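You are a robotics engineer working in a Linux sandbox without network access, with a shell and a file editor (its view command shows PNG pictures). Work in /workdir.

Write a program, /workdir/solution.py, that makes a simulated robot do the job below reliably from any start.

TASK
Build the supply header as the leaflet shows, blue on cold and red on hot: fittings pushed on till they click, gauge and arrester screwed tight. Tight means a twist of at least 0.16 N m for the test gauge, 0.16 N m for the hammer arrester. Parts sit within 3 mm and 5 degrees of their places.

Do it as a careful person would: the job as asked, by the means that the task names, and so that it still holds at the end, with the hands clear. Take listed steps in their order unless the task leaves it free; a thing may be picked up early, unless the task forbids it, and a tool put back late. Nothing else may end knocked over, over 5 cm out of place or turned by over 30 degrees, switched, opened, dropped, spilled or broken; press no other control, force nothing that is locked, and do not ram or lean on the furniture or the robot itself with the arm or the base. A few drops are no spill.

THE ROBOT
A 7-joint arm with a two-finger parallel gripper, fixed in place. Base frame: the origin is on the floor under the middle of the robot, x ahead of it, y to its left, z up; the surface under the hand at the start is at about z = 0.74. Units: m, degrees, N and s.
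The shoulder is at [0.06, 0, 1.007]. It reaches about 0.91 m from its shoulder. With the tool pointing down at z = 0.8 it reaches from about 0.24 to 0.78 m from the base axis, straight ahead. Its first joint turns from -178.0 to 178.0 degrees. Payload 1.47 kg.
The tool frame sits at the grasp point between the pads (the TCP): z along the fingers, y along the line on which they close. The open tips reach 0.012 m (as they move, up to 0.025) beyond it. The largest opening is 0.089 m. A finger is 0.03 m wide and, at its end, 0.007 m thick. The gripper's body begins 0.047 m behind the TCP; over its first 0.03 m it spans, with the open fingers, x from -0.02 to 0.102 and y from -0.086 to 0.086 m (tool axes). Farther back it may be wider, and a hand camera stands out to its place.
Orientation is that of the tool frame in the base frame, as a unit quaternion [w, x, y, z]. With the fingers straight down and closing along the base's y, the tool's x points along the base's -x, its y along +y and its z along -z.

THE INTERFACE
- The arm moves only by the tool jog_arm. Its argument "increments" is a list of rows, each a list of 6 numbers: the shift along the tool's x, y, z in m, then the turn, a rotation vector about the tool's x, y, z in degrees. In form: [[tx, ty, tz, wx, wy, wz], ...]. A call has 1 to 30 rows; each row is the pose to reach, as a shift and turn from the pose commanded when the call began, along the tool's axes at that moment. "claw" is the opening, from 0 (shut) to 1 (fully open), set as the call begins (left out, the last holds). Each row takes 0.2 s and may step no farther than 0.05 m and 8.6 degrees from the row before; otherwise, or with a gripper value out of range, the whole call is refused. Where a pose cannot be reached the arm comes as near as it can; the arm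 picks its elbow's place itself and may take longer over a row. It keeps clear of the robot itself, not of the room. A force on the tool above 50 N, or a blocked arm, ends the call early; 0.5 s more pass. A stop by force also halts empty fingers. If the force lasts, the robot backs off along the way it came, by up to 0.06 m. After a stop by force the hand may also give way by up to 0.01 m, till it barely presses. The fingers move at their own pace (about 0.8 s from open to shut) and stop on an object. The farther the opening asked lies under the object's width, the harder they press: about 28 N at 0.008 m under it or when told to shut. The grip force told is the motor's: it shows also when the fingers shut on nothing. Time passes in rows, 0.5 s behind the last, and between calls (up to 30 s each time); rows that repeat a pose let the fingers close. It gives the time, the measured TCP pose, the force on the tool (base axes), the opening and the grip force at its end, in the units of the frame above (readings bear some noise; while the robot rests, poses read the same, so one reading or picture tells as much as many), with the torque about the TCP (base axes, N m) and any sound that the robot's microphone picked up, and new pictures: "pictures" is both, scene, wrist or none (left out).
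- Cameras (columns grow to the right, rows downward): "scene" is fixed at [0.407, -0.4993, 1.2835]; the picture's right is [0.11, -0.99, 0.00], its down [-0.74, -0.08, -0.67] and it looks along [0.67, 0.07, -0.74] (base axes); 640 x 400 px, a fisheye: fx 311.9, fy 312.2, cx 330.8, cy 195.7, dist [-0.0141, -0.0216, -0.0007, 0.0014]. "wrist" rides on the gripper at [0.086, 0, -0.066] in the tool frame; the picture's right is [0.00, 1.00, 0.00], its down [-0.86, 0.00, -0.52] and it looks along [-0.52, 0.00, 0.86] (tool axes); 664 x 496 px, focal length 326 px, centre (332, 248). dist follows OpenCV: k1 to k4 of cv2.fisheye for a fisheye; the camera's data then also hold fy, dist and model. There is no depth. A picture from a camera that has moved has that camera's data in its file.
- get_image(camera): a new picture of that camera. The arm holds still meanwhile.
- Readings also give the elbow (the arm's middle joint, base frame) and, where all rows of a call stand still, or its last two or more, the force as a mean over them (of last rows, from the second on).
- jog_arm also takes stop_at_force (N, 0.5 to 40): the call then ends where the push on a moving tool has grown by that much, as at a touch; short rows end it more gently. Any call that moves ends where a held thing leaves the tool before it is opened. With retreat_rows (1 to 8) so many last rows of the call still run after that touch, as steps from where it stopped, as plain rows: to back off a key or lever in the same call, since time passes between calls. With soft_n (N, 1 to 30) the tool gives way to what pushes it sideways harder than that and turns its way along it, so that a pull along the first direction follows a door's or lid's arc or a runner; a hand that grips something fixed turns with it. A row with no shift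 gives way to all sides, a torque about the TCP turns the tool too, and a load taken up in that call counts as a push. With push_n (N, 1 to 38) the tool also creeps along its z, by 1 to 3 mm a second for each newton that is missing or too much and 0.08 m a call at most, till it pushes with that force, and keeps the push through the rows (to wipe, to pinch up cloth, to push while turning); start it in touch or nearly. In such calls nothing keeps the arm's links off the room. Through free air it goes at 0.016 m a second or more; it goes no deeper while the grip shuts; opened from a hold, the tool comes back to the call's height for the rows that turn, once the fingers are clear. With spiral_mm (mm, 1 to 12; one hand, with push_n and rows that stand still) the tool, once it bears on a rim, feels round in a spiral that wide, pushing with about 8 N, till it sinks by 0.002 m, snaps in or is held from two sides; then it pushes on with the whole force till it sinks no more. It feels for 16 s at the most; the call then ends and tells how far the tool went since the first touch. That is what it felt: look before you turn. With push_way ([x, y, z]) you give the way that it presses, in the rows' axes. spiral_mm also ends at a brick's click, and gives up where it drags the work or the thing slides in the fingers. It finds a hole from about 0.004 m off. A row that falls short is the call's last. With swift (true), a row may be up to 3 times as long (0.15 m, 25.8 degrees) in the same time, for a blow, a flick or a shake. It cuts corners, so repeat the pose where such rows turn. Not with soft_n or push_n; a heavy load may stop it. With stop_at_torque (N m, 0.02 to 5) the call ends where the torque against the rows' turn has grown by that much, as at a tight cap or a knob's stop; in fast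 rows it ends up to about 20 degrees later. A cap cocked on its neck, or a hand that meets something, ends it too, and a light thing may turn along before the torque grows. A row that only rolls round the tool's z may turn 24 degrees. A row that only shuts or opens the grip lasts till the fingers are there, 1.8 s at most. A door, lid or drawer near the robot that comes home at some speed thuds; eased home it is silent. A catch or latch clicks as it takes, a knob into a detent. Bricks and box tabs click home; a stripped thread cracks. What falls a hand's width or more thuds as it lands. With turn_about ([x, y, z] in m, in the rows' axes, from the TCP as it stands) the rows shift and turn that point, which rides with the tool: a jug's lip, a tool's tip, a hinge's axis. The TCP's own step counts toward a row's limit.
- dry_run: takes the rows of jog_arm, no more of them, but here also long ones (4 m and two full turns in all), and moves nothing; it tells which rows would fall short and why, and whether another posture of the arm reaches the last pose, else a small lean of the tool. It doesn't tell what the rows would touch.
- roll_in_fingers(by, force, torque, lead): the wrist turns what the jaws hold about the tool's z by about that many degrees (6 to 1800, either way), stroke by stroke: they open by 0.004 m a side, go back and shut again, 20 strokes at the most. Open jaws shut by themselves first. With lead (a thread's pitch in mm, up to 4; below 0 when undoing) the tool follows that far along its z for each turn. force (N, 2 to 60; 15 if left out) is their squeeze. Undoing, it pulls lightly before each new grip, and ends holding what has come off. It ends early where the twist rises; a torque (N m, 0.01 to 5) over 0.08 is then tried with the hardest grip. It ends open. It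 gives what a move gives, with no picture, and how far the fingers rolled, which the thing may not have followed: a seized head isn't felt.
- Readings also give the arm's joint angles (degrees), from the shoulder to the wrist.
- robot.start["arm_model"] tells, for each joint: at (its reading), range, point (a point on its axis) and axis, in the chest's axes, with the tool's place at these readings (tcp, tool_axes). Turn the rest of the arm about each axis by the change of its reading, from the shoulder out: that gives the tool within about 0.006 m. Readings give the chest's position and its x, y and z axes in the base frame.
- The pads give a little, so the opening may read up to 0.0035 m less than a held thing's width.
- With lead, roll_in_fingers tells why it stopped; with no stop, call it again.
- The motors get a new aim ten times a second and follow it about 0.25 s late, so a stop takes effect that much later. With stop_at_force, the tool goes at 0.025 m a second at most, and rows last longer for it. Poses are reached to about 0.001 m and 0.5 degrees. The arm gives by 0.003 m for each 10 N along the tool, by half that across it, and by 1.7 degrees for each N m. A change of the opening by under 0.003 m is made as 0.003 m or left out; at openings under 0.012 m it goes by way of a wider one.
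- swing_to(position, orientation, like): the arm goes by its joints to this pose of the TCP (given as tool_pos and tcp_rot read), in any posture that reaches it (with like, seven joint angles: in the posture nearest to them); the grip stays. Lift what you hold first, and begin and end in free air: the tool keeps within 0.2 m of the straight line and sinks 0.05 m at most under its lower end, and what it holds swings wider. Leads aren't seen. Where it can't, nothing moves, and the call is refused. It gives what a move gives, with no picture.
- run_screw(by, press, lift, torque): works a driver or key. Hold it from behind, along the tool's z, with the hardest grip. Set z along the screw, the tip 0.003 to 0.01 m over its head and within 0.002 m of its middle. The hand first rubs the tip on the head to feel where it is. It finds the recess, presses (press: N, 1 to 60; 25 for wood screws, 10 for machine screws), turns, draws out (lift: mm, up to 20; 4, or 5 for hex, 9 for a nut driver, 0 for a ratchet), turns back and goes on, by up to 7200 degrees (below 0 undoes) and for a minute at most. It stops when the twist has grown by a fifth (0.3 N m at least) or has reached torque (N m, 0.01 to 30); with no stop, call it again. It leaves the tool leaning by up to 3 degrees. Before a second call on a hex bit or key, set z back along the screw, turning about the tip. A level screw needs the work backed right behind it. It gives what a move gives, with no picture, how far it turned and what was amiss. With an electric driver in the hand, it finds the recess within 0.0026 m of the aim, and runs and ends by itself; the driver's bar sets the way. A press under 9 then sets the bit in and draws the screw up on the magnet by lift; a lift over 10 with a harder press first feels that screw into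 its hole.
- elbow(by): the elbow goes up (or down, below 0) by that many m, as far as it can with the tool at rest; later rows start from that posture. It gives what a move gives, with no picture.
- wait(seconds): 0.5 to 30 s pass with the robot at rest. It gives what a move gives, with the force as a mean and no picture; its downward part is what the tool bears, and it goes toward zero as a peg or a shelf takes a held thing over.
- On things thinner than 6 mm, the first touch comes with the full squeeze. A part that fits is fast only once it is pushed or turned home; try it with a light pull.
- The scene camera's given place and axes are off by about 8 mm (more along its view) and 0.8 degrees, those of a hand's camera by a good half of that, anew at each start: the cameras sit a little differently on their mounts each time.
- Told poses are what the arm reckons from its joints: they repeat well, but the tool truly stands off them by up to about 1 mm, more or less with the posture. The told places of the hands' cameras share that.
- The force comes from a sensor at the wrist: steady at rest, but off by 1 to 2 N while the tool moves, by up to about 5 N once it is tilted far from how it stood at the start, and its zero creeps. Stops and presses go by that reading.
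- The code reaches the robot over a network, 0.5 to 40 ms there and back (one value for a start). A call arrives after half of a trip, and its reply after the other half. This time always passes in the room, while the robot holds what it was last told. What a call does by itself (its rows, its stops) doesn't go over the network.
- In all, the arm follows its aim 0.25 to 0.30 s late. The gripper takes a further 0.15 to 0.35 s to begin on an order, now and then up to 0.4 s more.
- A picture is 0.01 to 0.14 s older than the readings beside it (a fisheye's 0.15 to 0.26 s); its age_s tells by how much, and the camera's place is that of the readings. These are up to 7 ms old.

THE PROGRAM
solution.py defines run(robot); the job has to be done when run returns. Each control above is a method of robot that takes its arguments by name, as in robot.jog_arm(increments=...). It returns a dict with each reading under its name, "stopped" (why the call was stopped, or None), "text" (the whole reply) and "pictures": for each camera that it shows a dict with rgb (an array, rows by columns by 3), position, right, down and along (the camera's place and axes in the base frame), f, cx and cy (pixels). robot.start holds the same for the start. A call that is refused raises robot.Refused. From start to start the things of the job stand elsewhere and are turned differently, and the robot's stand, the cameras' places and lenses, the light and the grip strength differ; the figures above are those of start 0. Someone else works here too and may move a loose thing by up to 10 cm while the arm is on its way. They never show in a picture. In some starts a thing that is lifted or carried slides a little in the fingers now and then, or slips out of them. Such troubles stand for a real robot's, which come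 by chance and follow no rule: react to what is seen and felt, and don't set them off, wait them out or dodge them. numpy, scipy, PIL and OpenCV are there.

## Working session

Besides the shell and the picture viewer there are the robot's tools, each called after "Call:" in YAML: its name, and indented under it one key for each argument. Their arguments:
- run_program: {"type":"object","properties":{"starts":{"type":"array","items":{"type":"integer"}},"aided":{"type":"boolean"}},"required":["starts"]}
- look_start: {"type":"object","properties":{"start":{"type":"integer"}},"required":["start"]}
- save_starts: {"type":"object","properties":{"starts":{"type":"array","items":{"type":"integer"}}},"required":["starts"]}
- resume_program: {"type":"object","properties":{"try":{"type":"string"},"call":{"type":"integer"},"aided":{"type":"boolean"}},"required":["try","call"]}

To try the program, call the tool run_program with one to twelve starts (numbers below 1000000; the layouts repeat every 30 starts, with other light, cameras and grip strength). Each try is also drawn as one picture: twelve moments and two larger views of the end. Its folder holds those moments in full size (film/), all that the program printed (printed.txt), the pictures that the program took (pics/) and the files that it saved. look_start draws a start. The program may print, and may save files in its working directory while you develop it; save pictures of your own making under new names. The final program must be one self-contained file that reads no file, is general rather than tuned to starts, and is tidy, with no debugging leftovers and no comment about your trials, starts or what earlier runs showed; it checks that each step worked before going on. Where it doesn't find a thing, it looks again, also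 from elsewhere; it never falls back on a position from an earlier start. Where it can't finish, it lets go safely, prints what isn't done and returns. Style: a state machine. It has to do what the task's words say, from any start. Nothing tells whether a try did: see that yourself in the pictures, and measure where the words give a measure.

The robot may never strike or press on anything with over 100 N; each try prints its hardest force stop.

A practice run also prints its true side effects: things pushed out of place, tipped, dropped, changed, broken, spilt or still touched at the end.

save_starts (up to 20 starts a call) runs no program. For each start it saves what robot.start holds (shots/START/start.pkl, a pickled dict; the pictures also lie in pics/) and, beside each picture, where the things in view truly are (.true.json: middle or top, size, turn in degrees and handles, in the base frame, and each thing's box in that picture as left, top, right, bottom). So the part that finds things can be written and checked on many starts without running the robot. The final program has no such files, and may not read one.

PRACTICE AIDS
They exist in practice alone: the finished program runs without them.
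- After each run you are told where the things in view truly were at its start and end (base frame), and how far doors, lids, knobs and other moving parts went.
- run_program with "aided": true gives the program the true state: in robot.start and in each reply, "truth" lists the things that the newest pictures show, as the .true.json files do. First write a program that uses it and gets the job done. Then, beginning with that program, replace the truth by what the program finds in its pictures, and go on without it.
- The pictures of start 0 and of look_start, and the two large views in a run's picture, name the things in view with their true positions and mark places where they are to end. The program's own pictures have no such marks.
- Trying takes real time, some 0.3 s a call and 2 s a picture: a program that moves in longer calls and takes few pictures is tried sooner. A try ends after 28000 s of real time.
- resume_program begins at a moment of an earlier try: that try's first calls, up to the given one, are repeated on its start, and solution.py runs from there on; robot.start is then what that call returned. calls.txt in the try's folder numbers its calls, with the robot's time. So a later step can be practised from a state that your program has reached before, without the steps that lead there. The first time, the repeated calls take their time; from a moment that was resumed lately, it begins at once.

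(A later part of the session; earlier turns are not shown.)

```bash
cd /workdir; cat src/40_vision.py src/45_scene.py
```

```text
# ---------------------------------------------------------------- seeing

# Colours relative to the table's grey: log red/green, log blue/green, their spread along and
# across that hue, log brightness and its spread.
SHADES = ((GREY, 0.001, 0.00, 0.06, 0.06, -0.08, 0.25), (DARK, 0.03, -0.03, 0.12, 0.12, -1.2, 0.40),
          (WHITE, 0.02, -0.04, 0.065, 0.06, 0.75, 0.25), (BRASS, 0.25, -0.76, 0.18, 0.07, 0.35, 0.60),
          (BRASS, 0.00, -0.30, 0.10, 0.05, 0.80, 0.15), (COPPER, 0.60, -0.47, 0.18, 0.07, 0.20, 0.60),
          (RED, 1.00, -0.10, 0.25, 0.10, 0.40, 0.50), (BLUE, -0.36, 0.53, 0.20, 0.12, 0.25, 0.50),
          (WOOD, 0.165, -0.25, 0.06, 0.05, 0.25, 0.35))


class Picture:
    """A wrist picture with the chance of each colour at each pixel."""

    def __init__(self, shot, tool, opening, mount, around):
        self.rgb = np.asarray(shot["rgb"], np.float32)
        self.focal, self.centre = shot["f"], np.array([shot["cx"], shot["cy"]]) - 0.5
        self.size = np.array(self.rgb.shape[1::-1])
        self.told = shift(shot["position"])
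        self.told[:3, :3] = Rotation.from_matrix(np.c_[shot["right"], shot["down"], shot["along"]]).as_matrix()
        self.camera, self.tool = self.told @ mount, tool
        self.fingers, self.fans = fingers(opening).at(tool).painted(ANY), {}
        self.chances = self.classify(self.render(around + self.fingers, 8)[0] == GREY)
        self.colours = self.chances.argmax(0)

    def classify(self, on_table):
        logs = np.log(cv2.GaussianBlur(self.rgb, (0, 0), 0.6) + 4)
        sample = logs[on_table & (np.ptp(logs, axis=2) < 0.35) & (logs.max(2) > 3.5)]
        logs = logs - np.median(sample if len(sample) > 2000 else logs.reshape(-1, 3), axis=0)
        red, blue, bright = logs[..., 0] - logs[..., 1], logs[..., 2] - logs[..., 1], logs.max(2)
        chances = np.zeros((ANY, *bright.shape), np.float32)
        for colour, a, b, along, across, level, spread in SHADES:
            hue = (a * a + b * b) ** 0.5
            misfit = (((red * a + blue * b) / hue - hue) / along) ** 2 + ((blue * a - red * b) / hue / across) ** 2
            misfit += ((bright - level) / spread) ** 2
            chances[colour] += (1 + misfit / 12) ** -7.5 / (along * across * spread)
        return chances / chances.sum(0)

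    def project(self, points, camera=None):
        seen = carry(inverse(self.camera if camera is None else camera), points)
        return self.centre + self.focal * seen[..., :2] / np.maximum(seen[..., 2:], 1e-3)

    def rays(self, pixels, camera=None):
        camera = self.camera if camera is None else camera
        return unit(np.c_[(pixels - self.centre) / self.focal, np.ones(len(pixels))]) @ camera[:3, :3].T

    def frames(self, pixels, border=0):
        return ((pixels >= border) & (pixels <= self.size - 1 - border)).all(-1)

    def render(self, solid, step=2):
        """The colour (-1: none) and distance that this solid alone would give each pixel."""
        if step not in self.fans:
            rows, columns = (np.arange(0, n, step) + (step - 1) / 2 for n in self.size[::-1])
            self.fans[step] = self.rays(grid(rows, columns)[:, ::-1]).reshape(len(rows), len(columns), 3)
        depth, piece = solid.cast(place_of(self.camera), self.fans[step].reshape(-1, 3))
        return [cv2.resize(image.astype(np.float32).reshape(self.fans[step].shape[:2]), tuple(self.size),
                           interpolation=cv2.INTER_NEAREST)
                for image in (np.where(piece < 0, -1, solid.colour[piece]), np.minimum(depth, 9))]

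    def sample(self, image, pixels):
        pixels = pixels.astype(np.float32)
        return cv2.remap(image, pixels[..., 0], pixels[..., 1], cv2.INTER_LINEAR, borderMode=cv2.BORDER_REPLICATE)

    def edges(self, camera, solid, others, reach):
        """Looks for the solid's outline within reach pixels of where it should be. Gives the outline
        points that were found, their normals and places in the picture, and how many were tried."""
        eye, scene = place_of(camera), solid + others + self.fingers
        spacing = 4 * norm(place_of(solid.frame) - eye).min() / self.focal
        points, ways, pieces = solid.outline(eye, spacing)
        pixels = self.project(points, camera)
        normals = unit(self.project(points + 0.1 * MM * ways, camera) - pixels)[:, ::-1] * [1, -1]
        keep = self.frames(pixels, reach + 4)
        points, pixels, normals, pieces = points[keep], pixels[keep], normals[keep], pieces[keep]
        probes = pixels + np.array([-2.5, -0.3, 0.3, 2.5])[:, None, None] * normals
        depth, piece = (a.reshape(4, -1) for a in scene.cast(eye, self.rays(probes.reshape(-1, 2), camera)))
        colour = np.where(piece < 0, ANY, scene.colour[piece])
        flip = piece[2] == pieces
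        normals[flip], colour[:, flip], depth[:, flip] = -normals[flip], colour[::-1, flip], depth[::-1, flip]
        keep = ((piece[1] == pieces) != flip) & (colour[0] == colour[1]) & (colour[2] == colour[3])
        keep &= (colour[1] != colour[2]) & (colour[1] != ANY) & (depth[2] > norm(points - eye) - 4 * MM)
        points, pixels, normals, inner, outer = (a[keep] for a in (points, pixels, normals, colour[1], colour[2]))
        if not len(points):
            return points, normals, pixels, 0
        offsets, each = np.arange(-reach - 3, reach + 3.1, 0.5), np.arange(len(points))
        lines = pixels[:, None] + offsets[:, None] * normals[:, None]
        chances = np.array([self.sample(chance, lines) for chance in self.chances])
        own, beyond = chances[inner, each], chances[np.minimum(outer, WOOD), each]
        plain_beyond = np.isin(outer, (GREY, DARK, WHITE, ANY)) & (inner > WHITE) | (inner == WHITE) & (outer == DARK)
        plain_own = (inner == WHITE) & (outer > WHITE) & (outer < ANY) | (inner == DARK) & (outer == WHITE)
        own, beyond = np.where(plain_own[:, None], 1 - beyond, own), np.where(plain_beyond[:, None], 1 - own, beyond)
        total = np.cumsum(own - beyond, axis=1)
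        drop = (total[:, 5:-7] + total[:, 6:-6] - total[:, :-12] - total[:, 12:]) / 11
        best = (drop - 0.1 * abs(offsets[6:-6]) / reach).argmax(1)
        pixels = pixels + offsets[6:-6][best, None] * normals
        pixels = pixels + self.edge_offset(pixels, normals)[:, None] * normals
        keep = drop[each, best] > 0.45
        return points[keep], normals[keep], pixels[keep], len(points)

    def edge_offset(self, pixels, normals):
        """Where along the normals the inner colour has half given way to the outer one. A change of
        hue counts for more than one of brightness, as round things are shaded towards their outline."""
        offsets = np.arange(-3, 3.1, 0.5)
        line = self.sample(self.rgb, pixels[:, None] + offsets[:, None] * normals[:, None])
        inner, outer = line[:, :2].mean(1), line[:, -2:].mean(1)
        change = outer - inner
        change -= 0.9 * unit(inner) * (change * unit(inner)).sum(1, keepdims=True)
        share = ((line[:, 2:-2] - inner[:, None]) * change[:, None]).sum(2)
        share /= np.maximum(((outer - inner) * change).sum(1, keepdims=True), 1e-6)
        return 2.25 - 0.5 * np.clip(share, -0.2, 1.2).sum(1)


def fit_outlines(pictures, arrange, spread, others, reaches, trust=np.inf):
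    """Finds the numbers, each within about its spread of zero, for which the things that
    arrange(numbers, i) gives as (camera, [(shape, pose), ...]) show as in picture i.
    As their errors go together, all outline points count as no more than trust of them.
    Gives the numbers with the share of each thing's outline that is matched."""
    numbers, spread = np.zeros(len(spread)), np.asarray(spread, float)

    def misses(numbers):
        layouts = [arrange(numbers, i) for i in range(len(pictures))]
        return np.concatenate([
            ((pictures[i].project(points, inverse(layouts[i][1][j][1]) @ layouts[i][0]) - pixels) * normals).sum(1)
            for i, j, points, normals, pixels, _ in found])

    for reach in reaches:
        found = []
        for i, picture in enumerate(pictures):
            camera, things = arrange(numbers, i)
            solids = [shape.at(pose) for shape, pose in things]
            for j, solid in enumerate(solids):
                points, *rest = picture.edges(camera, solid, union(others, *solids[:j], *solids[j + 1:]), reach)
                found.append((i, j, carry(inverse(things[j][1]), points), *rest))
        miss = misses(numbers)
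        slopes = np.array([(misses(numbers + 0.01 * row) - miss) / 0.01 for row in np.diag(spread)]).T
        step = np.zeros(len(spread))
        for width in np.geomspace(reach, max(0.5, reach / 5), 8):
            weighted = slopes.T / (1 + ((miss + slopes @ step) / width) ** 2) / 2 / max(1, len(miss) / trust)
            step = -np.linalg.solve(weighted @ slopes + np.eye(len(spread)), weighted @ miss + numbers / spread)
        numbers = numbers + step * spread
    owner = np.concatenate([np.full(len(entry[2]), entry[1]) for entry in found])
    matched = owner[abs(misses(numbers)) < 1.2]
    return numbers, [(matched == j).sum() / max(10, sum(entry[5] for entry in found if entry[1] == j))
                     for j in range(len(things))]


class Evidence:
    """How much each pixel of a picture speaks for (to 1) or against (to -1) a new thing of each
    colour. Pixels that the known things account for say nothing."""

    def __init__(self, picture, known):
        self.picture, self.depth = picture, np.full(picture.colours.shape, 9, np.float32)
        against = picture.chances * np.array([1, 0.6, 0.5, 0.5, 0.5, 0.5, 0.5, 1], np.float32)[:, None, None]
        self.support = np.concatenate([picture.chances + against - against.sum(0), 0 * against[:1]])
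        self.discount(known + picture.fingers)

    def discount(self, solid):
        expected, depth = self.picture.render(solid)
        self.depth = np.minimum(self.depth, depth)
        for colour in {*solid.colour} - {GREY}:
            near = cv2.dilate((expected == colour).astype(np.uint8), np.ones((7, 7))) > 0
            rows, columns = np.nonzero(near if colour == ANY else near & (self.picture.colours == colour))
            self.support[WOOD if colour == WOOD else slice(None), rows, columns] = 0

    def rate(self, skin, poses):
        """For each pose: the area of the skin that the picture bears out less the area that it
        belies, and the area on which the picture has a say."""
        picture, (places, normals, colours) = self.picture, skin
        score, say = np.zeros((2, len(poses)))
        middles = carry(poses, places.mean(0)[None])[:, 0]
        framed = np.flatnonzero(picture.frames(picture.project(middles), -2000 * np.ptp(places, axis=0).max()))
        for some in np.array_split(framed, 1 + len(framed) * len(places) // 50000) if len(framed) else ():
            seen = (inverse(picture.camera) @ poses[some]).astype(np.float32)
            x, y, z = np.moveaxis(seen[:, :3] @ np.c_[places, np.ones(len(places))].T.astype(np.float32), 1, 0)
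            eyes, far = -np.einsum("nij,ni->nj", seen[:, :3, :3], seen[:, :3, 3]), np.sqrt(x * x + y * y + z * z)
            area = np.maximum(eyes @ normals.T - (places * normals).sum(1), 0) / far
            scale = picture.focal / np.maximum(z, 1e-3)
            u, v = ((a * scale + centre + 0.5).astype(int) for a, centre in zip((x, y), picture.centre))
            inside = (u > 0) & (u < picture.size[0]) & (v > 0) & (v < picture.size[1])
            pixel = (v * picture.size[0] + u) * inside
            shown = inside & (far < self.depth.take(pixel) + 0.004)
            value = area * shown * self.support.take(pixel + colours * self.depth.size)
            score[some], say[some] = value.sum(1), abs(value).sum(1)
        return np.array([score, say])

    def spots(self, colour, height):
        """Where the rays through the pixels of this colour pass this height."""
        thick = cv2.erode((self.support[colour] > 0.3).astype(np.uint8), np.ones((3, 3)))
        rays = self.picture.rays(2 * np.argwhere(thick[::2, ::2])[:, ::-1])
        rays, eye = rays[rays[:, 2] < -0.4], place_of(self.picture.camera)
        return eye + rays * (height - eye[2]) / rays[:, 2:]


class Search:
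    """Looks for things in some pictures by what the known things leave unexplained."""

    def __init__(self, pictures, known):
        self.views = [Evidence(picture, known) for picture in pictures]

    def discount(self, solid):
        for view in self.views:
            view.discount(solid)

    def rate(self, skin, poses):
        return sum(view.rate(skin, poses) for view in self.views)

    def bareness(self, part):
        """The share of a part's place at which the pictures show nothing but the table."""
        places, normals, colours = part.kind.fine_skin
        score, say = self.rate((places, normals, np.full_like(colours, GREY)), part.pose[None])[:, 0]
        return (score + say) / 2 / max(say, 0.8 * part.kind.length * part.kind.radius)

    def spots(self, colour, height, pitch):
        """Places on a grid at which something of this colour shows at this height, at z = 0."""
        places = np.concatenate([view.spots(colour, height) for view in self.views])
        cells = np.unique(np.round(places / pitch) @ [1, 1j, 0]) * pitch
        return np.c_[cells.real, cells.imag, np.zeros(len(cells))]

    def climb(self, skin, pose, steps, rounds=4):
        """Improves a pose by ever smaller steps: shifts and turns about its middle, in base axes."""
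        steps = np.asarray(steps, float)
        moves = nudge(grid(*[(0, -step, step) if step else (0,) for step in steps]))
        for _ in range(rounds):
            middle = shift(carry(pose, skin[0].mean(0)[None])[0])
            for _ in range(3):
                poses = middle @ moves @ inverse(middle) @ pose
                best = self.rate(skin, poses)[0].argmax()
                pose = poses[best]
                if best == 0:
                    break
            steps = steps / 2
            moves = nudge(grid(*[(0, -step, step) if step else (0,) for step in steps]))
        return pose

    def best_of(self, shape, spacing, poses, steps):
        """The best pose of a large thing near one of these, and how well it is borne out (-1 to 1)."""
        skin = shape.skin(spacing)
        if not len(poses):
            return np.eye(4), -1.0
        rough = [values[::max(1, len(skin[0]) // 250)] for values in skin]
        scores = self.rate(rough, poses)[0]
        poses = np.array([self.climb(skin, poses[i], steps) for i in np.argsort(-scores)[:4]])
        score, say = self.rate(skin, poses)
        best = score.argmax()
        return poses[best], score[best] / max(say[best], 0.25 * norm(skin[1]).sum() / 2)

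    def candidates(self, kind, floor):
        """Likely resting poses of this kind of part. floor() gives the height over the table on which
        a part would rest at each place, NaN where none can."""
        for poses in kind.resting_poses():
            spots = self.spots(kind.colour, Part(kind, poses[0]).middle[2], 0.006)
            spots[:, 2] = floor(spots)
            spots = spots[np.isfinite(spots[:, 2])]
            poses = all_products(shift(spots), poses).reshape(len(spots), len(poses), 4, 4)
            score, say = self.rate(kind.skin, poses.reshape(-1, 4, 4)).reshape(2, *poses.shape[:2])
            score[score < 0.15 * say + 0.02 * kind.length * kind.radius] = 0
            while score.any():
                spot, way = np.unravel_index(score.argmax(), score.shape)
                score[norm(spots - spots[spot]) < 0.02] = 0
                yield Part(kind, self.climb(kind.fine_skin, poses[spot, way], [0.003, 0.003, 0, 0, 0, 6], 3))

    def parts(self, floor):
        """The parts in view, found one after the other by how much each explains."""
        found, left = [], [part for kind in KINDS for part in self.candidates(kind, floor)]
        ratings = [self.rate(part.kind.fine_skin, part.pose[None])[:, 0] for part in left]
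        while left:
            best = np.argmax([score * (1 - 0.0008 * part.tilt) for part, (score, _) in zip(left, ratings)])
            part, (score, say) = left.pop(best), ratings.pop(best)
            if score > 0.33 * say and score > 0.6 * part.kind.length * part.kind.radius:
                found.append(part)
                self.discount(part.solid)
                for i, other in enumerate(left):
                    if part.solid.distance(other.middle) < other.kind.radius * 0.7:
                        ratings[i] = np.zeros(2)
                    elif norm(other.middle - part.middle) < 0.15 and ratings[i][0] > 0:
                        again = self.rate(other.kind.fine_skin, other.pose[None])[:, 0]
                        ratings[i] = again * (again[0] > 0.5 * ratings[i][0])
        return found

    def blobs(self, colour, has_room):
        """The places in space at which the pictures agree best on something of this colour."""
        heights = TABLE_Z + np.arange(0.01, 0.12, 0.008)
        places = np.concatenate([self.spots(colour, height, 0.006) + height * Z for height in heights])
        places = places[has_room(places)]
        score = self.rate(rod(-7, 7, 7, colour).skin(0.007), shift(places))[0] * (1 + TABLE_Z - places[:, 2])
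        for _ in range(3):
            if score.max(initial=0) > 50 * MM * MM:
                place = places[score.argmax()]
                score[norm(places - place) < 0.03] = 0
                yield place

    def stray(self, kind, has_room):
        """A part of this kind in whatever pose the pictures bear out best, if they bear out any."""
        ways = turn(Z, 137.5 * np.arange(120)) @ turn(X, np.degrees(np.arccos(np.linspace(0.99, -0.99, 120))))
        ways = all_products(ways, turn(Z, np.arange(0, 360, 45 if kind.lever else 360)))
        ways = all_products(ways, shift(np.outer([-0.2, -0.5, -0.8], kind.length * Z)))
        poses = []
        for place in [place for colour in {kind.colour, BRASS} for place in self.blobs(colour, has_room)]:
            seeds = shift(place) @ ways
            for pose in seeds[np.argsort(-self.rate(kind.skin, seeds)[0])[:6]]:
                for size in (1, 0.7, 0.5, 0.3):
                    for steps in np.kron(np.diag([0.004, 12]), np.ones(3)):
                        pose = self.climb(kind.skin if size > 0.6 else kind.fine_skin, pose, size * steps, 1)
                if carry(pose, kind.skin[0])[:, 2].min() > TABLE_Z - 0.005:
                    poses.append(pose)
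        if poses:
            score, say = self.rate(kind.fine_skin, np.array(poses))
            best = score.argmax()
            trace("stray", kind.name, score[best] / max(say[best], 1e-9), score[best] / (kind.length * kind.radius))
            if score[best] > max(0.4 * say[best], 0.5 * kind.length * kind.radius):
                return Part(kind, poses[best])
        return None


# ---------------------------------------------------------------- what is known of the table

def flat(numbers):
    """A step on the table: two shifts and a turn."""
    return nudge([numbers[0], numbers[1], 0, 0, 0, numbers[2]])


def fit_on_table(pictures, shape, pose, others, reaches):
    """Slides and turns a thing till its outline fits. Gives its pose and the share that is matched."""
    middle = shift(place_of(shape.at(pose).frame).mean(0))

    def moved(numbers):
        return middle @ flat(numbers) @ inverse(middle) @ pose

    numbers, (match,) = fit_outlines(pictures, lambda numbers, i: (pictures[i].camera, [(shape, moved(numbers))]),
                                     [0.01, 0.01, 5], others, reaches)
    return moved(numbers), match


def fit_freely(pictures, part, others):
    """Fits a part's outline in views from several sides. If it is then about upright or level,
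    or about on the table, it is taken to be exactly so."""
    kind, middle = part.kind, shift(part.middle)

    def moved(numbers):
        return middle @ nudge(numbers) @ inverse(middle) @ part.pose

    numbers, (match,) = fit_outlines(pictures, lambda numbers, i: (pictures[i].camera, [(kind.shape, moved(numbers))]),
                          [0.004] * 3 + [10] * 3, others, (5, 3, 2, 2))
    fitted = Part(kind, moved(numbers))
    trace("free", match, numbers, fitted.middle, fitted.tilt)
    square = 90 * round(fitted.tilt / 90)
    facing = turn(Z, heading(fitted.pose[:3, 2]) + 90)
    roll = heading((inverse(facing @ turn(X, fitted.tilt)) @ fitted.pose)[:3, 0]) if kind.lever else 0
    pose = (shift(fitted.middle) @ facing @ turn(X, square if abs(fitted.tilt - square) < 7 else fitted.tilt)
            @ turn(Z, roll) @ shift(0, 0, -kind.length / 2))
    over_table = carry(pose, kind.finest_skin[0])[:, 2].min() - TABLE_Z
    return Part(kind, shift(0, 0, -over_table if over_table < 0.003 else 0) @ pose)


def fit_in_hand(picture, kind, grip, others):
    """Finds how a part sits between the pads, near the given grip."""
    pads = shift(0, 0, 0.012)

    def held(numbers):
        x, y, z, swing, roll = numbers
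        return pads @ nudge([x, y, z, 0, swing, 0]) @ inverse(pads) @ inverse(grip) @ turn(Z, roll)

    numbers, (match,) = fit_outlines([picture], lambda numbers, _: (picture.camera, [(kind.shape, picture.tool @ held(numbers))]),
                          [MM, 0.7 * MM, 2 * MM, 1.5, 4 if kind.lever else 0.001], others, (12, 8, 5, 3, 2), 40)
    trace("fits", match, numbers * [1000, 1000, 1000, 1, 1])
    return inverse(held(numbers))


class Scene:
    """The board, what stands round it, the loose parts and the mounted ones."""

    def __init__(self):
        self.mount = np.eye(4)       # how the camera sits off its told place
        self.board = None
        self.table = TABLE
        self.props = []              # leaflet and racks
        self.loose, self.mounted = [], []
        self.misses = []             # poses of the tool at which a grip has failed

    def fixtures(self):
        return union(self.table, *([] if self.board is None else [BOARD.at(self.board)]), *self.props,
                     *[part.solid for part in self.mounted])

    def solid(self, without=None):
        return union(self.fixtures(), *[part.solid for part in self.loose if part is not without])

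    def nearest(self, place, kind=None, within=0.13):
        parts = [part for part in self.loose if kind in (None, part.kind) and norm(part.middle - place) < within]
        return min(parts, key=lambda part: norm(part.middle - place), default=None)

    def missing(self):
        """The kinds of the parts that are still needed but not known to be anywhere."""
        needed, known = [seat.kind for seat in SEATS[len(self.mounted):]], [part.kind for part in self.loose]
        return [kind for kind in KINDS for _ in range(needed.count(kind) - known.count(kind))]

    def on_worktop(self, places):
        x, y, _ = carry(inverse(self.board), places).T
        return (x > -0.36) & (x < 0.33) & (abs(y) < 0.585) & (norm((places - SHOULDER)[:, :2]) < 0.91)

    def floor(self, places):
        """The height over the table on which a part would rest at each place; NaN where there's no room."""
        low = places * [1, 1, 0] + (TABLE_Z + 0.010) * Z
        heights = np.where(BOARD.at(self.board).distance(low) < 0, PLATE_TOP, 0)
        for rack in self.props[1:]:
            heights[rack.distance(low) < 0] = RACK_FLOOR
        room = self.solid().distance(low + 0.015 * Z) > 0.004
        return np.where(self.on_worktop(places) & room, heights, np.nan)

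    def find_board(self, picture):
        search = Search([picture], TABLE)
        spots = search.spots(COPPER, TABLE_Z + 0.04, 0.02)
        spots = spots[abs(norm(spots) - 0.6) < 0.3] + TABLE_Z * Z
        poses = all_products(shift(spots), turn(Z, np.arange(0, 360, 15.0)) @ shift(0.04, 0, 0))
        pose, _ = search.best_of(BOARD, 0.008, poses, [0.01, 0.01, 0, 0, 0, 5])
        pose, rating = search.best_of(BOARD, 0.008, pose @ turn(Z, [0, 180]), [0.004, 0.004, 0, 0, 0, 2])
        if rating > 0.18:
            pose, match = fit_on_table([picture], BOARD, pose, TABLE, (12, 8, 4, 2))
            if match > 0.3:
                self.board, self.table = pose, WORKTOP.at(pose)
        return self.board is not None

    def calibrate(self, pictures):
        """Finds the board's pose and the camera's mount together, from views of it from all sides."""
        def arrange(numbers, i):
            camera = pictures[i].told @ self.mount @ nudge(numbers[:6]) @ nudge(numbers[9 + 6 * i:15 + 6 * i])
            return camera, [(BOARD, self.board @ flat(numbers[6:9]))]

        spread = [0.004] * 3 + [0.6] * 3 + [0.008, 0.008, 2] + ([0.0004] * 3 + [0.04] * 3) * len(pictures)
        numbers, (match,) = fit_outlines(pictures, arrange, spread, TABLE, (14, 8, 4, 2, 2))
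        if match > 0.6:
            self.mount, self.board = self.mount @ nudge(numbers[:6]), self.board @ flat(numbers[6:9])
            self.table = WORKTOP.at(self.board)
        return match > 0.6

    def find_props(self, pictures):
        """Finds the leaflet behind the board, and the two racks."""
        self.props = []
        search = Search(pictures, self.fixtures())
        steps = grid(np.arange(0.12, 0.34, 0.02), np.arange(-0.3, 0.3, 0.03), [0], [0], [0], np.arange(-32, 33, 8))
        pose, rating = search.best_of(LEAFLET, 0.012, self.board @ nudge(steps), [0.01, 0.015, 0, 0, 0, 4])
        if rating < 0.15:
            return False
        self.props.append(LEAFLET.at(fit_on_table(pictures, LEAFLET, pose, TABLE, (12, 6, 3))[0]).painted(ANY))
        search.discount(self.props[0])
        for _ in range(2):
            spots = search.spots(WOOD, TABLE_Z + 0.017, 0.015)
            spots = spots[self.on_worktop(spots)] + TABLE_Z * Z
            poses = all_products(shift(spots), turn(Z, np.arange(0, 180, 15.0)))
            pose, rating = search.best_of(RACK, 0.008, poses, [0.008, 0.008, 0, 0, 0, 5])
            if rating < 0.15:
                return False
            self.props.append(RACK.at(fit_on_table(pictures, RACK, pose, TABLE, (6, 3))[0]))
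            search.discount(self.props[-1])
        return True

    def refine(self, picture, part):
        """Fits a loose part to its outline in a picture. Gives the share that is matched."""
        part.pose, match = fit_on_table([picture], part.kind.shape, part.pose, self.solid(part), (14, 8, 4, 2))
        return match

    def find_parts(self, pictures):
        """Finds the loose parts that rest in the usual ways."""
        self.loose = Search(pictures, self.fixtures()).parts(self.floor)

    def find_stray(self, pictures, kind, near=None):
        """Looks for one more part of this kind, in any pose."""
        solid = self.solid()

        def has_room(places):
            return self.on_worktop(places) & (solid.distance(places) > 0.003) & (near is None or norm(places - near) < 0.1)

        part = Search(pictures, solid).stray(kind, has_room)
        return part and fit_freely(pictures, part, solid)

    def forget(self, search):
        """Drops the loose parts in whose places the pictures show the bare table."""
        self.loose = [part for part in self.loose if search.bareness(part) < 0.5]
```

```bash
cd /workdir; cat src/50_kinematics.py src/55_plan.py src/60_arm.py
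```

```text
# ---------------------------------------------------------------- the arm's reach and bulk

SHOULDER = np.array([0.06, 0, 1.007])
LINKS = MM * np.array([[0, 0, 0], [0, 0, 293], [52.5, 0, 0], [-77.5, 0, 342.5], [0, 0, 0], [-76, 0, 97], [0, 0, 150]])
LOWEST = np.array([-135, -80, -60, 30, -110, -60, -160])
HIGHEST = np.array([135, 110, 60, 160, 110, 150, 160])
DOWNWARD = turn(X, 180)
HAND = union(box((-22, 22), (-52, 52), (-80, -47), DARK), box((-40, 40), (-56, 56), (-150, -80), DARK),
             box((-66, -40), (-22, 22), (-150, -92), DARK), box((62, 106), (-25, 25), (-100, -47), DARK),
             box((40, 100), (-15, 15), (-160, -100), DARK), rod(-290, -150, 46, DARK))
HAND_POINTS = HAND.skin(0.02)[0]
FINGER_POINTS = MM * np.concatenate([grid((-15, -7.5, 0, 7.5, 15), (0, 7), (0, -8)),
                                     grid((-15, -5, 5, 15), (0, 10), (-16, -26, -36)),
                                     grid((-15, -5, 5, 15), (2, 18), (-44,)),
                                     grid((-16, -5, 5, 16), (16, 28, 41), (-52,)),
                                     grid((-16, 0, 16), (41,), (-64, -76, -90))])


def finger_points(opening):
    one = FINGER_POINTS + [0, opening / 2, tip_reach(opening)]
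    return np.concatenate([one, one * [1, -1, 1]])


def forward(joints):
    """For rows of joint angles in degrees: the tool's poses, and each joint's place and axis."""
    axes, place = np.tile(np.eye(3), (len(joints), 1, 1)), np.tile(SHOULDER, (len(joints), 1))
    places, pivots = [], []
    for i, (link, angle) in enumerate(zip(LINKS, np.radians(joints).T[..., None])):
        a, b, pivot = (2, 0, 1) if i % 2 else (0, 1, 2)
        places.append(place)
        pivots.append(axes[..., pivot].copy())
        axes[..., a], axes[..., b] = (np.cos(angle) * axes[..., a] + np.sin(angle) * axes[..., b],
                                      np.cos(angle) * axes[..., b] - np.sin(angle) * axes[..., a])
        place = place + axes @ link
    tools = shift(place)
    tools[:, :3, :3] = axes * [-1, -1, 1]
    return tools, np.stack(places, 1), np.stack(pivots, 1)


def solve(tools, near=None):
    """Joint angles for these poses, with the elbow up and the forearm little rolled; NaN if there are none."""
    if near is None:
        joints = np.tile([0.0, 25, 0, 90, 0, 55, 0], (len(tools), 1))
        joints[:, 0] = heading(place_of(tools) - 0.2 * tools[:, :3, 2] - SHOULDER)
        left = np.swapaxes(forward(joints)[0], 1, 2)[:, :3, :3] @ tools[:, :3, :3]
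        joints[:, 6] = np.degrees(np.arctan2(left[:, 1, 0] - left[:, 0, 1], left[:, 0, 0] + left[:, 1, 1]))
    else:
        joints = np.tile(near, (len(tools), 1))
    for pull in [1e-3] * 9 + [0] * 6:
        at, places, pivots = forward(joints)
        twist = np.cross(at[:, :3, :3], tools[:, :3, :3], axis=1).sum(2) / 2
        miss = np.c_[place_of(tools) - place_of(at), 0.2 * twist]
        slopes = np.concatenate([np.cross(pivots, place_of(at)[:, None] - places), 0.2 * pivots], 2)
        easing = pull * np.array([0, 0, 1, 0, 0.3, 0, 0])
        step = np.linalg.solve(slopes @ np.swapaxes(slopes, 1, 2) + np.diag(easing + 2e-5),
                               slopes @ miss[..., None] - (easing * np.radians(joints))[..., None])[..., 0]
        joints = joints + np.degrees(step / np.maximum(1, abs(step).max(1, keepdims=True) / 0.4))
        joints[:, 3] = np.maximum(joints[:, 3], LOWEST[3])
    joints[:, 6] = wrapped(joints[:, 6])
    joints[(norm(miss) > 0.5 * MM) | (joints < LOWEST).any(1) | (joints > HIGHEST).any(1)] = np.nan
    return joints


def strain(joints):
    """How awkward a posture is: the arm nearly stretched, or the wrist twisted far."""
    return (np.maximum(55 - joints[:, 3], 0) / 25 + abs(joints[:, 4]) / 200
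            + abs(joints[:, 6]) / 1500 + np.maximum(abs(joints[:, 6]) - 125, 0) / 100)


def arm_gap(solid, joints, limit):
    """The room between the solid and the hand's body, wrist and forearm."""
    tools, places, _ = forward(joints)
    forearm = places[:, 4:5] + np.linspace(0, 1, 7)[:, None] * (places[:, 3:4] - places[:, 4:5])
    return np.minimum(solid.distance(carry(tools, HAND_POINTS), limit).min(1),
                      solid.distance(forearm, limit + 0.06).min(1) - 0.06)


def swept(start, end, shift_step, turn_step):
    """Postures on the straight way through joint space, no farther apart than these steps."""
    tools = forward(np.linspace(start, end, 25))[0]
    shifts = norm(np.diff(place_of(tools), axis=0)).max() * 24
    turns = np.degrees(Rotation.from_matrix((inverse(tools[:-1]) @ tools[1:])[:, :3, :3]).magnitude().max()) * 24
    return np.linspace(start, end, 2 + int(max(shifts / shift_step, turns / turn_step)))


def raised(joints):
    """This posture, and others ever higher over it and nearer to the robot."""
    tool = forward(joints[None])[0][0]
    inward = unit((SHOULDER - place_of(tool)) * [1, 1, 0])
    lifts = np.array([up * Z + back * up * inward for up in (0.04, 0.08, 0.13, 0.2) for back in (0, 0.7)])
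    postures = np.vstack([joints, solve(shift(lifts) @ tool, joints), [joints[0], -10, 0, 105, 0, 80, joints[6]]])
    return postures[np.isfinite(postures[:, 0])]


def route(solid, start, goal, points, caution):
    """Postures from start to goal between which the arm and these points of the tool stay clear of
    the solid, and high enough for a part that has been put in their way; None if there are none."""
    ends = place_of(forward(np.array([start, goal]))[0])

    def gaps(joints):
        placed = carry(forward(joints)[0], points)
        return np.c_[np.minimum(solid.distance(placed).min(1), arm_gap(solid, joints, 0.04)),
                     placed[..., 2].min(1) - TABLE_Z - 0.06]

    def clear(first, second):
        if (first.tobytes(), second.tobytes()) not in checked:
            joints = swept(first, second, 0.015, 7)
            away = norm(place_of(forward(joints)[0])[:, None] - ends)
            needed = (at_ends - 0.25 * abs(at_ends) - MM + 0.25 * caution * away[..., None]).min(1)
            checked[first.tobytes(), second.tobytes()] = (gaps(joints) >= np.minimum(needed, 0.028 * caution)).all()
        return checked[first.tobytes(), second.tobytes()]

    at_ends, checked = gaps(np.array([start, goal])), {}
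    ways = [np.array([start, out, back, goal]) for out in raised(start) for back in raised(goal)]
    for way in sorted(ways, key=lambda way: norm(np.diff(way, axis=0)).sum()):
        if clear(way[0], way[1]) and clear(way[2], way[3]) and clear(way[1], way[2]):
            return way
    return None


# ---------------------------------------------------------------- choosing grips

SLACK = 0.012        # how much wider than a part the jaws open to take it or let it go
STAND_OFF = 0.07     # how far back from a grip the hand looks at the part
SPINS = turn(Z, np.arange(0, 360, 15.0))


@dataclass
class Grips:
    """Ways to hold a part: the tool's pose in the part's frame, the width between the pads, and what
    speaks against each. Once rated for a part where it is, also the tool's pose and opening there."""
    pose: np.ndarray
    width: np.ndarray
    cost: np.ndarray
    tool: np.ndarray
    opening: np.ndarray

    def only(self, which):
        return Grips(*(field[which] for field in vars(self).values()))


@cache
def side_grips(kind, tilt_step=15):
    """Grips with the pads on a part's sides, the tool leaning by any angle to its axis."""
    low, high = kind.span
    side, tilt, across, height = grid((0, 90, 180, 270) if kind.lever else (0,), np.arange(-180, 180, tilt_step),
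                                      np.arange(-4, 5) * 0.0025, np.arange(low - 0.006, high + 0.012, 0.005)).T
    lever = kind.lever * (side % 180 > 0)
    width = 2 * kind.radius + lever
    tips = shift(np.c_[lever / 2, 0 * lever, height]) @ turn(Z, side) @ shift(np.outer(across, X))
    tips = tips @ turn(Y, tilt) @ DOWNWARD
    poses = tips @ shift(np.outer(-tip_reach(width), Z))
    heights = np.arange(low, high, MM)
    x, _, z = np.moveaxis(carry(inverse(tips), np.outer(heights, Z)), -1, 0)
    on_pad = (abs(x) < 0.013) & (z < -0.002) & (z > -0.034)
    held = on_pad.sum(1) * MM
    middle, aside = ((on_pad * values).sum(1) * MM / np.maximum(held, MM) for values in (heights, x))
    cost = 0.8 * np.maximum(1 - held / min(high - low, 0.024), 0) + 3 * middle + 40 * abs(aside)
    cost += 20 * (kind.lever - lever) + 8 * abs(middle - kind.length / 2) * abs(np.sin(np.radians(tilt)))
    grips = Grips(poses, width, cost, poses, width + SLACK).only(held > 0.007)
    fits = kind.shape.distance(carry(grips.pose, HAND_POINTS), 0.01).min(1) > 0.008
    return grips.only(fits & (carry(inverse(grips.pose), kind.skin[0])[..., 2].min(1) > -0.038))


@cache
def end_grips(kind):
    """Grips with the pads on a part's two ends."""
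    across, depth = grid((0, -0.004, 0.004, -0.008, 0.008), (0.009, 0.005, 0.001, -0.003)).T
    spins = all_products(turn(Z, np.arange(0, 360, 7.5)), turn(X, [90, -90]))
    poses = shift(0, 0, kind.length / 2) @ all_products(
        spins, shift(np.c_[across, 0 * depth, depth - tip_reach(kind.length)]))
    width, cost = np.full(len(poses), kind.length), np.tile(1 + 30 * abs(across) - 40 * depth, len(spins))
    return Grips(poses, width, cost, poses, width + SLACK).only(width + SLACK < FULL_OPENING)


def lean(tools):
    return angle_between(tools[..., :3, 2], -Z)


def rate_tools(tools, widths, openings, solid):
    """What speaks against having the hand at each of these poses round a part; inf where it can't be."""
    costs, sizes = np.full(len(tools), np.inf), np.broadcast_to(np.c_[widths, openings], (len(tools), 2))
    for width, opening in np.unique(sizes, axis=0):
        points = finger_points(opening) + (tip_reach(width) - tip_reach(opening)) * Z
        some = np.flatnonzero((sizes == (width, opening)).all(1) & (lean(tools) < 62))
        some = some[carry(tools[some], points)[..., 2].min(1, initial=9) > TABLE_Z + 1.8 * MM]
        fingers_gap = solid.only(solid.colour != GREY).distance(carry(tools[some], points), 0.012).min(1)
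        some, fingers_gap = some[fingers_gap > 1.5 * MM], fingers_gap[fingers_gap > 1.5 * MM]
        joints = solve(tools[some])
        some, fingers_gap, joints = (a[np.isfinite(joints[:, 0])] for a in (some, fingers_gap, joints))
        backed, body_gap = solve(tools[some] @ shift(0, 0, -STAND_OFF)), arm_gap(solid, joints, 0.025)
        cost = np.maximum(strain(joints), strain(backed)) + (1 - fingers_gap / 0.012) ** 2 + (1 - body_gap / 0.025) ** 2
        costs[some] = np.where(np.isfinite(cost) & (body_gap > 0.005), cost, np.inf)
    return costs


def placed(grips, part, spins):
    """These grips, spun about the part's axis in each way that leaves the jaws about level."""
    grips = grips.only(np.repeat(np.arange(len(grips.cost)), len(spins)))
    grips.pose = np.tile(spins, (len(grips.cost) // len(spins), 1, 1)) @ grips.pose
    grips.tool = part.pose @ grips.pose
    grips.cost = grips.cost + (lean(grips.tool) / 90) ** 2 + 2 * abs(grips.tool[:, 2, 1])
    return grips.only(abs(grips.tool[:, 2, 1]) < 0.3)


def square_grips(part, tilt_step=15, most_lean=50):
    spins = SPINS if not part.kind.lever else turn(Z, [0.0, -11, 11] if part.lies else [0.0])
    grips = placed(side_grips(part.kind, tilt_step), part, spins)
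    return grips.only(lean(grips.tool) < most_lean)


def rough_grips(part):
    """Grips for fetching a lying part that can't be taken squarely: by its ends, or askew."""
    sets = []
    for square in (placed(end_grips(part.kind), part, SPINS[:1]), square_grips(part, 7.5, 62)):
        pivots = shift(carry(square.tool, np.array([[0, 0, 0.015]]))[:, 0])
        for skew in (0, -10, 10, -20, 20, -30, 30):
            sets.append(Grips(square.pose, square.width, square.cost + abs(skew) / 25,
                              pivots @ turn(Z, skew) @ inverse(pivots) @ square.tool,
                              np.minimum(square.opening + abs(skew) * 0.0008, FULL_OPENING)))
    return Grips(*map(np.concatenate, zip(*(vars(grips).values() for grips in sets))))


def climbing(part, grips):
    """How far upward the part's surface faces where the closing pads first meet it: 0 to 1."""
    places, normals, _ = part.kind.finest_skin
    x, y, z = np.moveaxis(carry(inverse(grips.tool) @ part.pose, places), -1, 0)
    between = (abs(x) < 0.015) & (z < tip_reach(grips.opening - SLACK)[:, None])
    sides = np.where(between, [y, -y], -1)
    first = sides > sides.max(2, keepdims=True) - 0.4 * MM
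    return (first @ (unit(normals) @ part.pose[2, :3]) / first.sum(2)).max(0).clip(0)


def usable(part, grips, solid, enough=400):
    """The best of these grips for which the hand has room and reach, and which won't ride up on the part."""
    grips = grips.only(np.argsort(grips.cost))
    extra = np.full(len(grips.cost), np.inf)
    for some in np.array_split(np.arange(len(extra)), 1 + len(extra) // 500):
        if np.isfinite(extra).sum() < enough:
            extra[some] = rate_tools(grips.tool[some], grips.width[some], grips.opening[some], solid)
            some = some[np.isfinite(extra[some]) & part.lies]
            rise = climbing(part, grips.only(some))
            extra[some] += np.where(rise < 0.45, 5 * rise ** 2, np.inf)
    grips.cost = grips.cost + extra
    return grips.only(np.isfinite(extra))


@dataclass
class Move:
    """To take a part with this grip and bring it to this pose, on its seat or on the table."""
    part: Part
    grip: Grips
    target: np.ndarray
    mounts: bool


def best_move(part, grips, targets, solid, mounts=False):
    tools = (targets[:, None] @ grips.pose).reshape(-1, 4, 4)
    target, grip = grid(range(len(targets)), range(len(grips.cost))).astype(int).T
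    costs = grips.cost[grip] + (lean(tools) / (35 if mounts else 70)) ** 2
    order = np.argsort(costs)
    order = order[lean(tools[order]) < 62]
    best, least = None, np.inf
    for some in np.array_split(order[:4000], 1 + len(order[:4000]) // 400):
        if len(some) and costs[some[0]] < least:
            widths = grips.width[grip[some]]
            total = costs[some] + rate_tools(tools[some], widths, widths + SLACK, solid)
            if total.min() < least:
                best, least = some[total.argmin()], total.min()
    return None if best is None else Move(part, grips.only(grip[best]), targets[target[best]], mounts)


def free_spots(scene, part):
    """Clear places in easy reach for putting a part down, the best first."""
    spots = carry(scene.board, grid(np.arange(-0.28, 0.0, 0.02), np.arange(-0.5, 0.51, 0.02), [0]))
    spots = spots[abs(norm((spots - SHOULDER)[:, :2]) - 0.48) < 0.14]
    solid = scene.solid(part)
    solid = solid.only(place_of(solid.frame)[:, 2] > TABLE_Z)
    room = solid.distance(spots + 0.02 * Z, 0.12)
    merit = room - 0.12 * norm(spots - part.middle) - 0.2 * abs(norm((spots - SHOULDER)[:, :2]) - 0.5)
    merit[room < 0.05] = -np.inf
    for _ in range(4):
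        if np.isfinite(merit.max()):
            spot = spots[merit.argmax()]
            merit[norm(spots - spot) < 0.1] = -np.inf
            yield spot * [1, 1, 0]


def tilt_of(grips):
    return angle_between(grips.pose[..., :3, 2], -Z)


def upending(grips):
    """The grips that leave the hand over the table and its camera on top when the part stands."""
    return grips.only((tilt_of(grips) < 62) & ((grips.pose[:, 2, 0] > 0) | (tilt_of(grips) < 32)))


def shifting_move(part, grips, spot, solid):
    """The best move that puts a part down on a spot the same way up as it is."""
    foot = np.r_[part.middle[:2], carry(part.pose, part.kind.fine_skin[0])[:, 2].min() - TABLE_Z]
    return best_move(part, grips, shift(spot) @ SPINS @ shift(-foot) @ part.pose, solid)


def possible_moves(scene, part, seat):
    """Moves that bring a part nearer to its seat, or None for each that can't be made: to mount it,
    to stand it up in easy reach, to lay it so that it can be stood up, or just to fetch it."""
    kind, solid, spots = part.kind, scene.solid(part), list(free_spots(scene, part))
    standing, *lying, _ = kind.resting_poses()

    def promising(grips):
        for miss in scene.misses:
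            unlike = norm(place_of(grips.tool - miss)) / 0.03 + norm((grips.tool - miss)[:, :3, 1:]).max(1) / 0.4
            grips.cost = grips.cost + np.maximum(1 - unlike, 0)
        return usable(part, grips, solid)

    grips = promising(upending(square_grips(part)))
    if seat and part.tilt < 10:
        fit = tilt_of(grips) < (1 if kind.lead else 46 if kind.radius < 0.01 or not is_far(part) else 16)
        fit &= (norm(grips.pose[:, :2, 3]) < 0.1 * MM) | (not kind.lead)
        targets = seat.pose(scene.board) @ (SPINS[:1] if kind.lever else SPINS)
        yield best_move(part, grips.only(fit), targets, solid, True)
    for spot in spots:
        yield best_move(part, grips, shift(spot) @ SPINS @ standing[0], solid)
    grips = promising(square_grips(part))
    for spot in spots if len(grips.cost) else ():
        for away in (0, -30, 30, -60, 60, -90, 90):
            way = shift(spot) @ turn(Z, heading(spot - SHOULDER) + 90 + away)
            move = best_move(part, grips, way @ np.array([poses[0] for poses in lying]), solid)
            laid = move and Part(kind, move.target)
            if laid and len(usable(laid, upending(square_grips(laid)), solid, 1).cost):
                yield move
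    if part.lies:
        grips = promising(rough_grips(part))
    for spot in spots:
        yield shifting_move(part, grips, spot, solid)


def looking_pose(move, solid):
    """A pose just behind the grip from which the camera looks down on the part steeply, if it can."""
    pads = move.grip.tool @ shift(0, 0, 0.015)
    tools = pads @ turn(Y, [0, 15, 30, 45]) @ shift(0, 0, -0.015 - STAND_OFF)
    slant = angle_between(place_of(tools @ CAMERA) - move.part.middle, Z)
    costs = rate_tools(tools, move.grip.opening, move.grip.opening, solid) + np.maximum(slant - 35, 0) / 10
    return tools[(costs + [0, 0.3, 0.6, 0.9]).argmin()]


def pose_over(valve, solid):
    """A pose from which the camera sees a standing valve with its lever straight behind it, or before it."""
    tools = all_products(turn(Y, [0, -15, -30]), turn(Z, [180, 0])) @ DOWNWARD @ shift(0, 0, -STAND_OFF)
    tools = valve.pose @ shift(0, 0, valve.kind.length) @ tools
    return tools[(rate_tools(tools, 0.06, 0.06, solid) + [0, 1, 0.3, 2, 0.6, 3]).argmin()]


def has_room(tool, opening, solid):
    joints = solve(tool[None])
    return (np.isfinite(joints[0, 0]) and arm_gap(solid, joints, 0.04)[0] > 0.02
            and solid.distance(carry(tool, finger_points(opening))).min() > 0.02)


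def is_far(part):
    return norm((part.middle - SHOULDER)[:2]) > 0.63


def plan_move(scene, part, seat):
    return next(filter(None, possible_moves(scene, part, seat)), None)


def gets_walled_in(scene, part):
    """Whether the header will be in the way of taking this part by the time that it is needed."""
    last = max(i for i, seat in enumerate(SEATS) if seat.kind is part.kind)
    header = [seat.kind.shape.at(seat.pose(scene.board)) for seat in SEATS[:last]]
    now, then = (usable(part, square_grips(part), union(scene.fixtures(), *more), 50).cost.min(initial=9)
                 for more in ([], header))
    return then > now + 0.7


def fingertip_pose(top, solid, near):
    """The tool's pose for pressing on a part's top with the shut fingers' tips, or their edge."""
    tilts = np.array([0, 10, -10, 20, -20, 30, -30])
    touches = turn(X, tilts) @ shift(np.c_[0 * tilts, 0.007 * np.sign(tilts), np.full(7, tip_reach(0))]) @ DOWNWARD
    tools = shift(top) @ all_products(SPINS, touches)
    costs = rate_tools(shift(0, 0, 0.015) @ tools, 0, 0, solid) + (lean(tools) / 20) ** 2
    costs += angle_between(tools[:, :3, 0], near[:3, 0]) / 600
    return tools[costs.argmin()] if np.isfinite(costs.min()) else None


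# ---------------------------------------------------------------- moving

class Setback(Exception):
    """A step didn't go as planned."""


class Arm:
    """The robot's controls in terms of poses in the base frame."""

    def __init__(self, robot):
        self.robot = robot
        self.clicks = 0              # fittings heard to snap on, less those heard to pop off
        self.squeezes = False
        self.note(robot.start)

    def note(self, reply):
        self.opening = reply["opening"]
        self.clicks += str(reply.get("heard")).count("snap") - str(reply.get("heard")).count("pop")
        self.joints, self.force = np.array(reply["joint angles"]), np.array(reply["wrist_force"])
        self.tool = shift(reply["tool_pos"])
        self.tool[:3, :3] = Rotation.from_quat(np.roll(reply["tcp_rot"], -1)).as_matrix()
        return reply

    @property
    def holds(self):
        return self.squeezes and self.opening > 0.008

    def jog(self, rows, may_stop=False, **options):
        held = self.holds and "claw" not in options
        reply = self.note(self.robot.jog_arm(increments=np.asarray(rows, float).tolist(), **options))
        if held and not self.holds:
            raise Setback("the part has left the fingers")
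        if reply["stopped"] and not may_stop:
            raise Setback(reply["stopped"])
        return reply

    def stay(self, rows=1, **options):
        return self.jog(np.zeros((rows, 6)), **options)

    def rest(self, seconds):
        self.note(self.robot.wait(seconds=seconds))

    def set_opening(self, opening):
        self.squeezes = opening == 0
        self.stay(claw=float(np.clip(opening / FULL_OPENING, 0, 1)))

    def glide(self, tool, pace=0.025, **options):
        """Goes straight to a pose that is near."""
        step = step_of(inverse(self.tool) @ tool)
        count = int(np.clip(np.ceil(max(norm(step[:3]) / pace, norm(step[3:]) / 6)), 1, 30))
        return self.jog(np.linspace(np.zeros(6), step, count + 1)[1:], **options)

    def settle(self, tool):
        """Goes straight to a pose and takes up what is left of the way."""
        for _ in range(2):
            left = step_of(inverse(self.tool) @ tool)
            if norm(left[:3]) < 0.3 * MM and norm(left[3:]) < 0.3:
                break
            self.glide(tool)

    def rise(self, height, pace=0.025):
        self.glide(shift(0, 0, height) @ self.tool, pace)

    def lower(self, depth, pace, force=3):
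        """Goes straight down by this much at the most. Tells whether it met something."""
        return bool(self.glide(shift(0, 0, -depth) @ self.tool, pace, stop_at_force=force, may_stop=True)["stopped"])

    def push_down(self, force, rows=6, **options):
        return self.stay(rows, push_n=force, push_way=(-self.tool[2, :3]).tolist(), may_stop=True, **options)

    def roll(self, degrees, lead, **options):
        """Turns a screwed part till something stops it. Gives the reason."""
        self.squeezes = False
        for _ in range(4):
            reply = self.note(self.robot.roll_in_fingers(by=degrees, lead=np.sign(degrees) * lead, **options))
            trace("roll", reply["fingers rolled"], reply["stopped"])
            if reply["stopped"]:
                return reply["stopped"]
        return ""

    def follow(self, tools):
        while len(tools):
            rows = np.array([step_of(step) for step in inverse(self.tool) @ tools[:30]])
            count = np.argmax(np.r_[norm(rows[:, 3:]), 180] > 140)
            self.jog(rows[:count])
            tools = tools[count:]

    def swing(self, tool):
        """Goes by the joints to a pose high over the table, in the posture that the plans assume."""
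        quaternion = np.roll(Rotation.from_matrix(tool[:3, :3]).as_quat(), 1)
        self.note(self.robot.swing_to(position=place_of(tool).tolist(), orientation=quaternion.tolist(),
                                      like=solve(tool[None])[0].tolist()))

    def snapshot(self):
        return self.robot.get_image(camera="wrist")["pictures"]["wrist"], self.tool, self.opening

    def travel(self, tool, solid, load=np.zeros((0, 3))):
        """Goes to a pose by a way that keeps the arm and the points of its load clear of the solid."""
        start, goal = solve(np.array([self.tool, tool]))
        if not abs(start[6] - self.joints[6]) < 120:
            start = self.joints
        points = np.concatenate([finger_points(self.opening), load])
        ways = (route(solid, start, goal, points, caution) for caution in (1, 0.4) if np.isfinite(goal[0]))
        way = next((way for way in ways if way is not None), None)
        if way is None:
            raise Setback("there is no free way")
        for start, end in zip(way, way[1:]):
            if (start != end).any():
                self.follow(forward(swept(start, end, 0.035, 6)[1:])[0])
        self.settle(tool)
```

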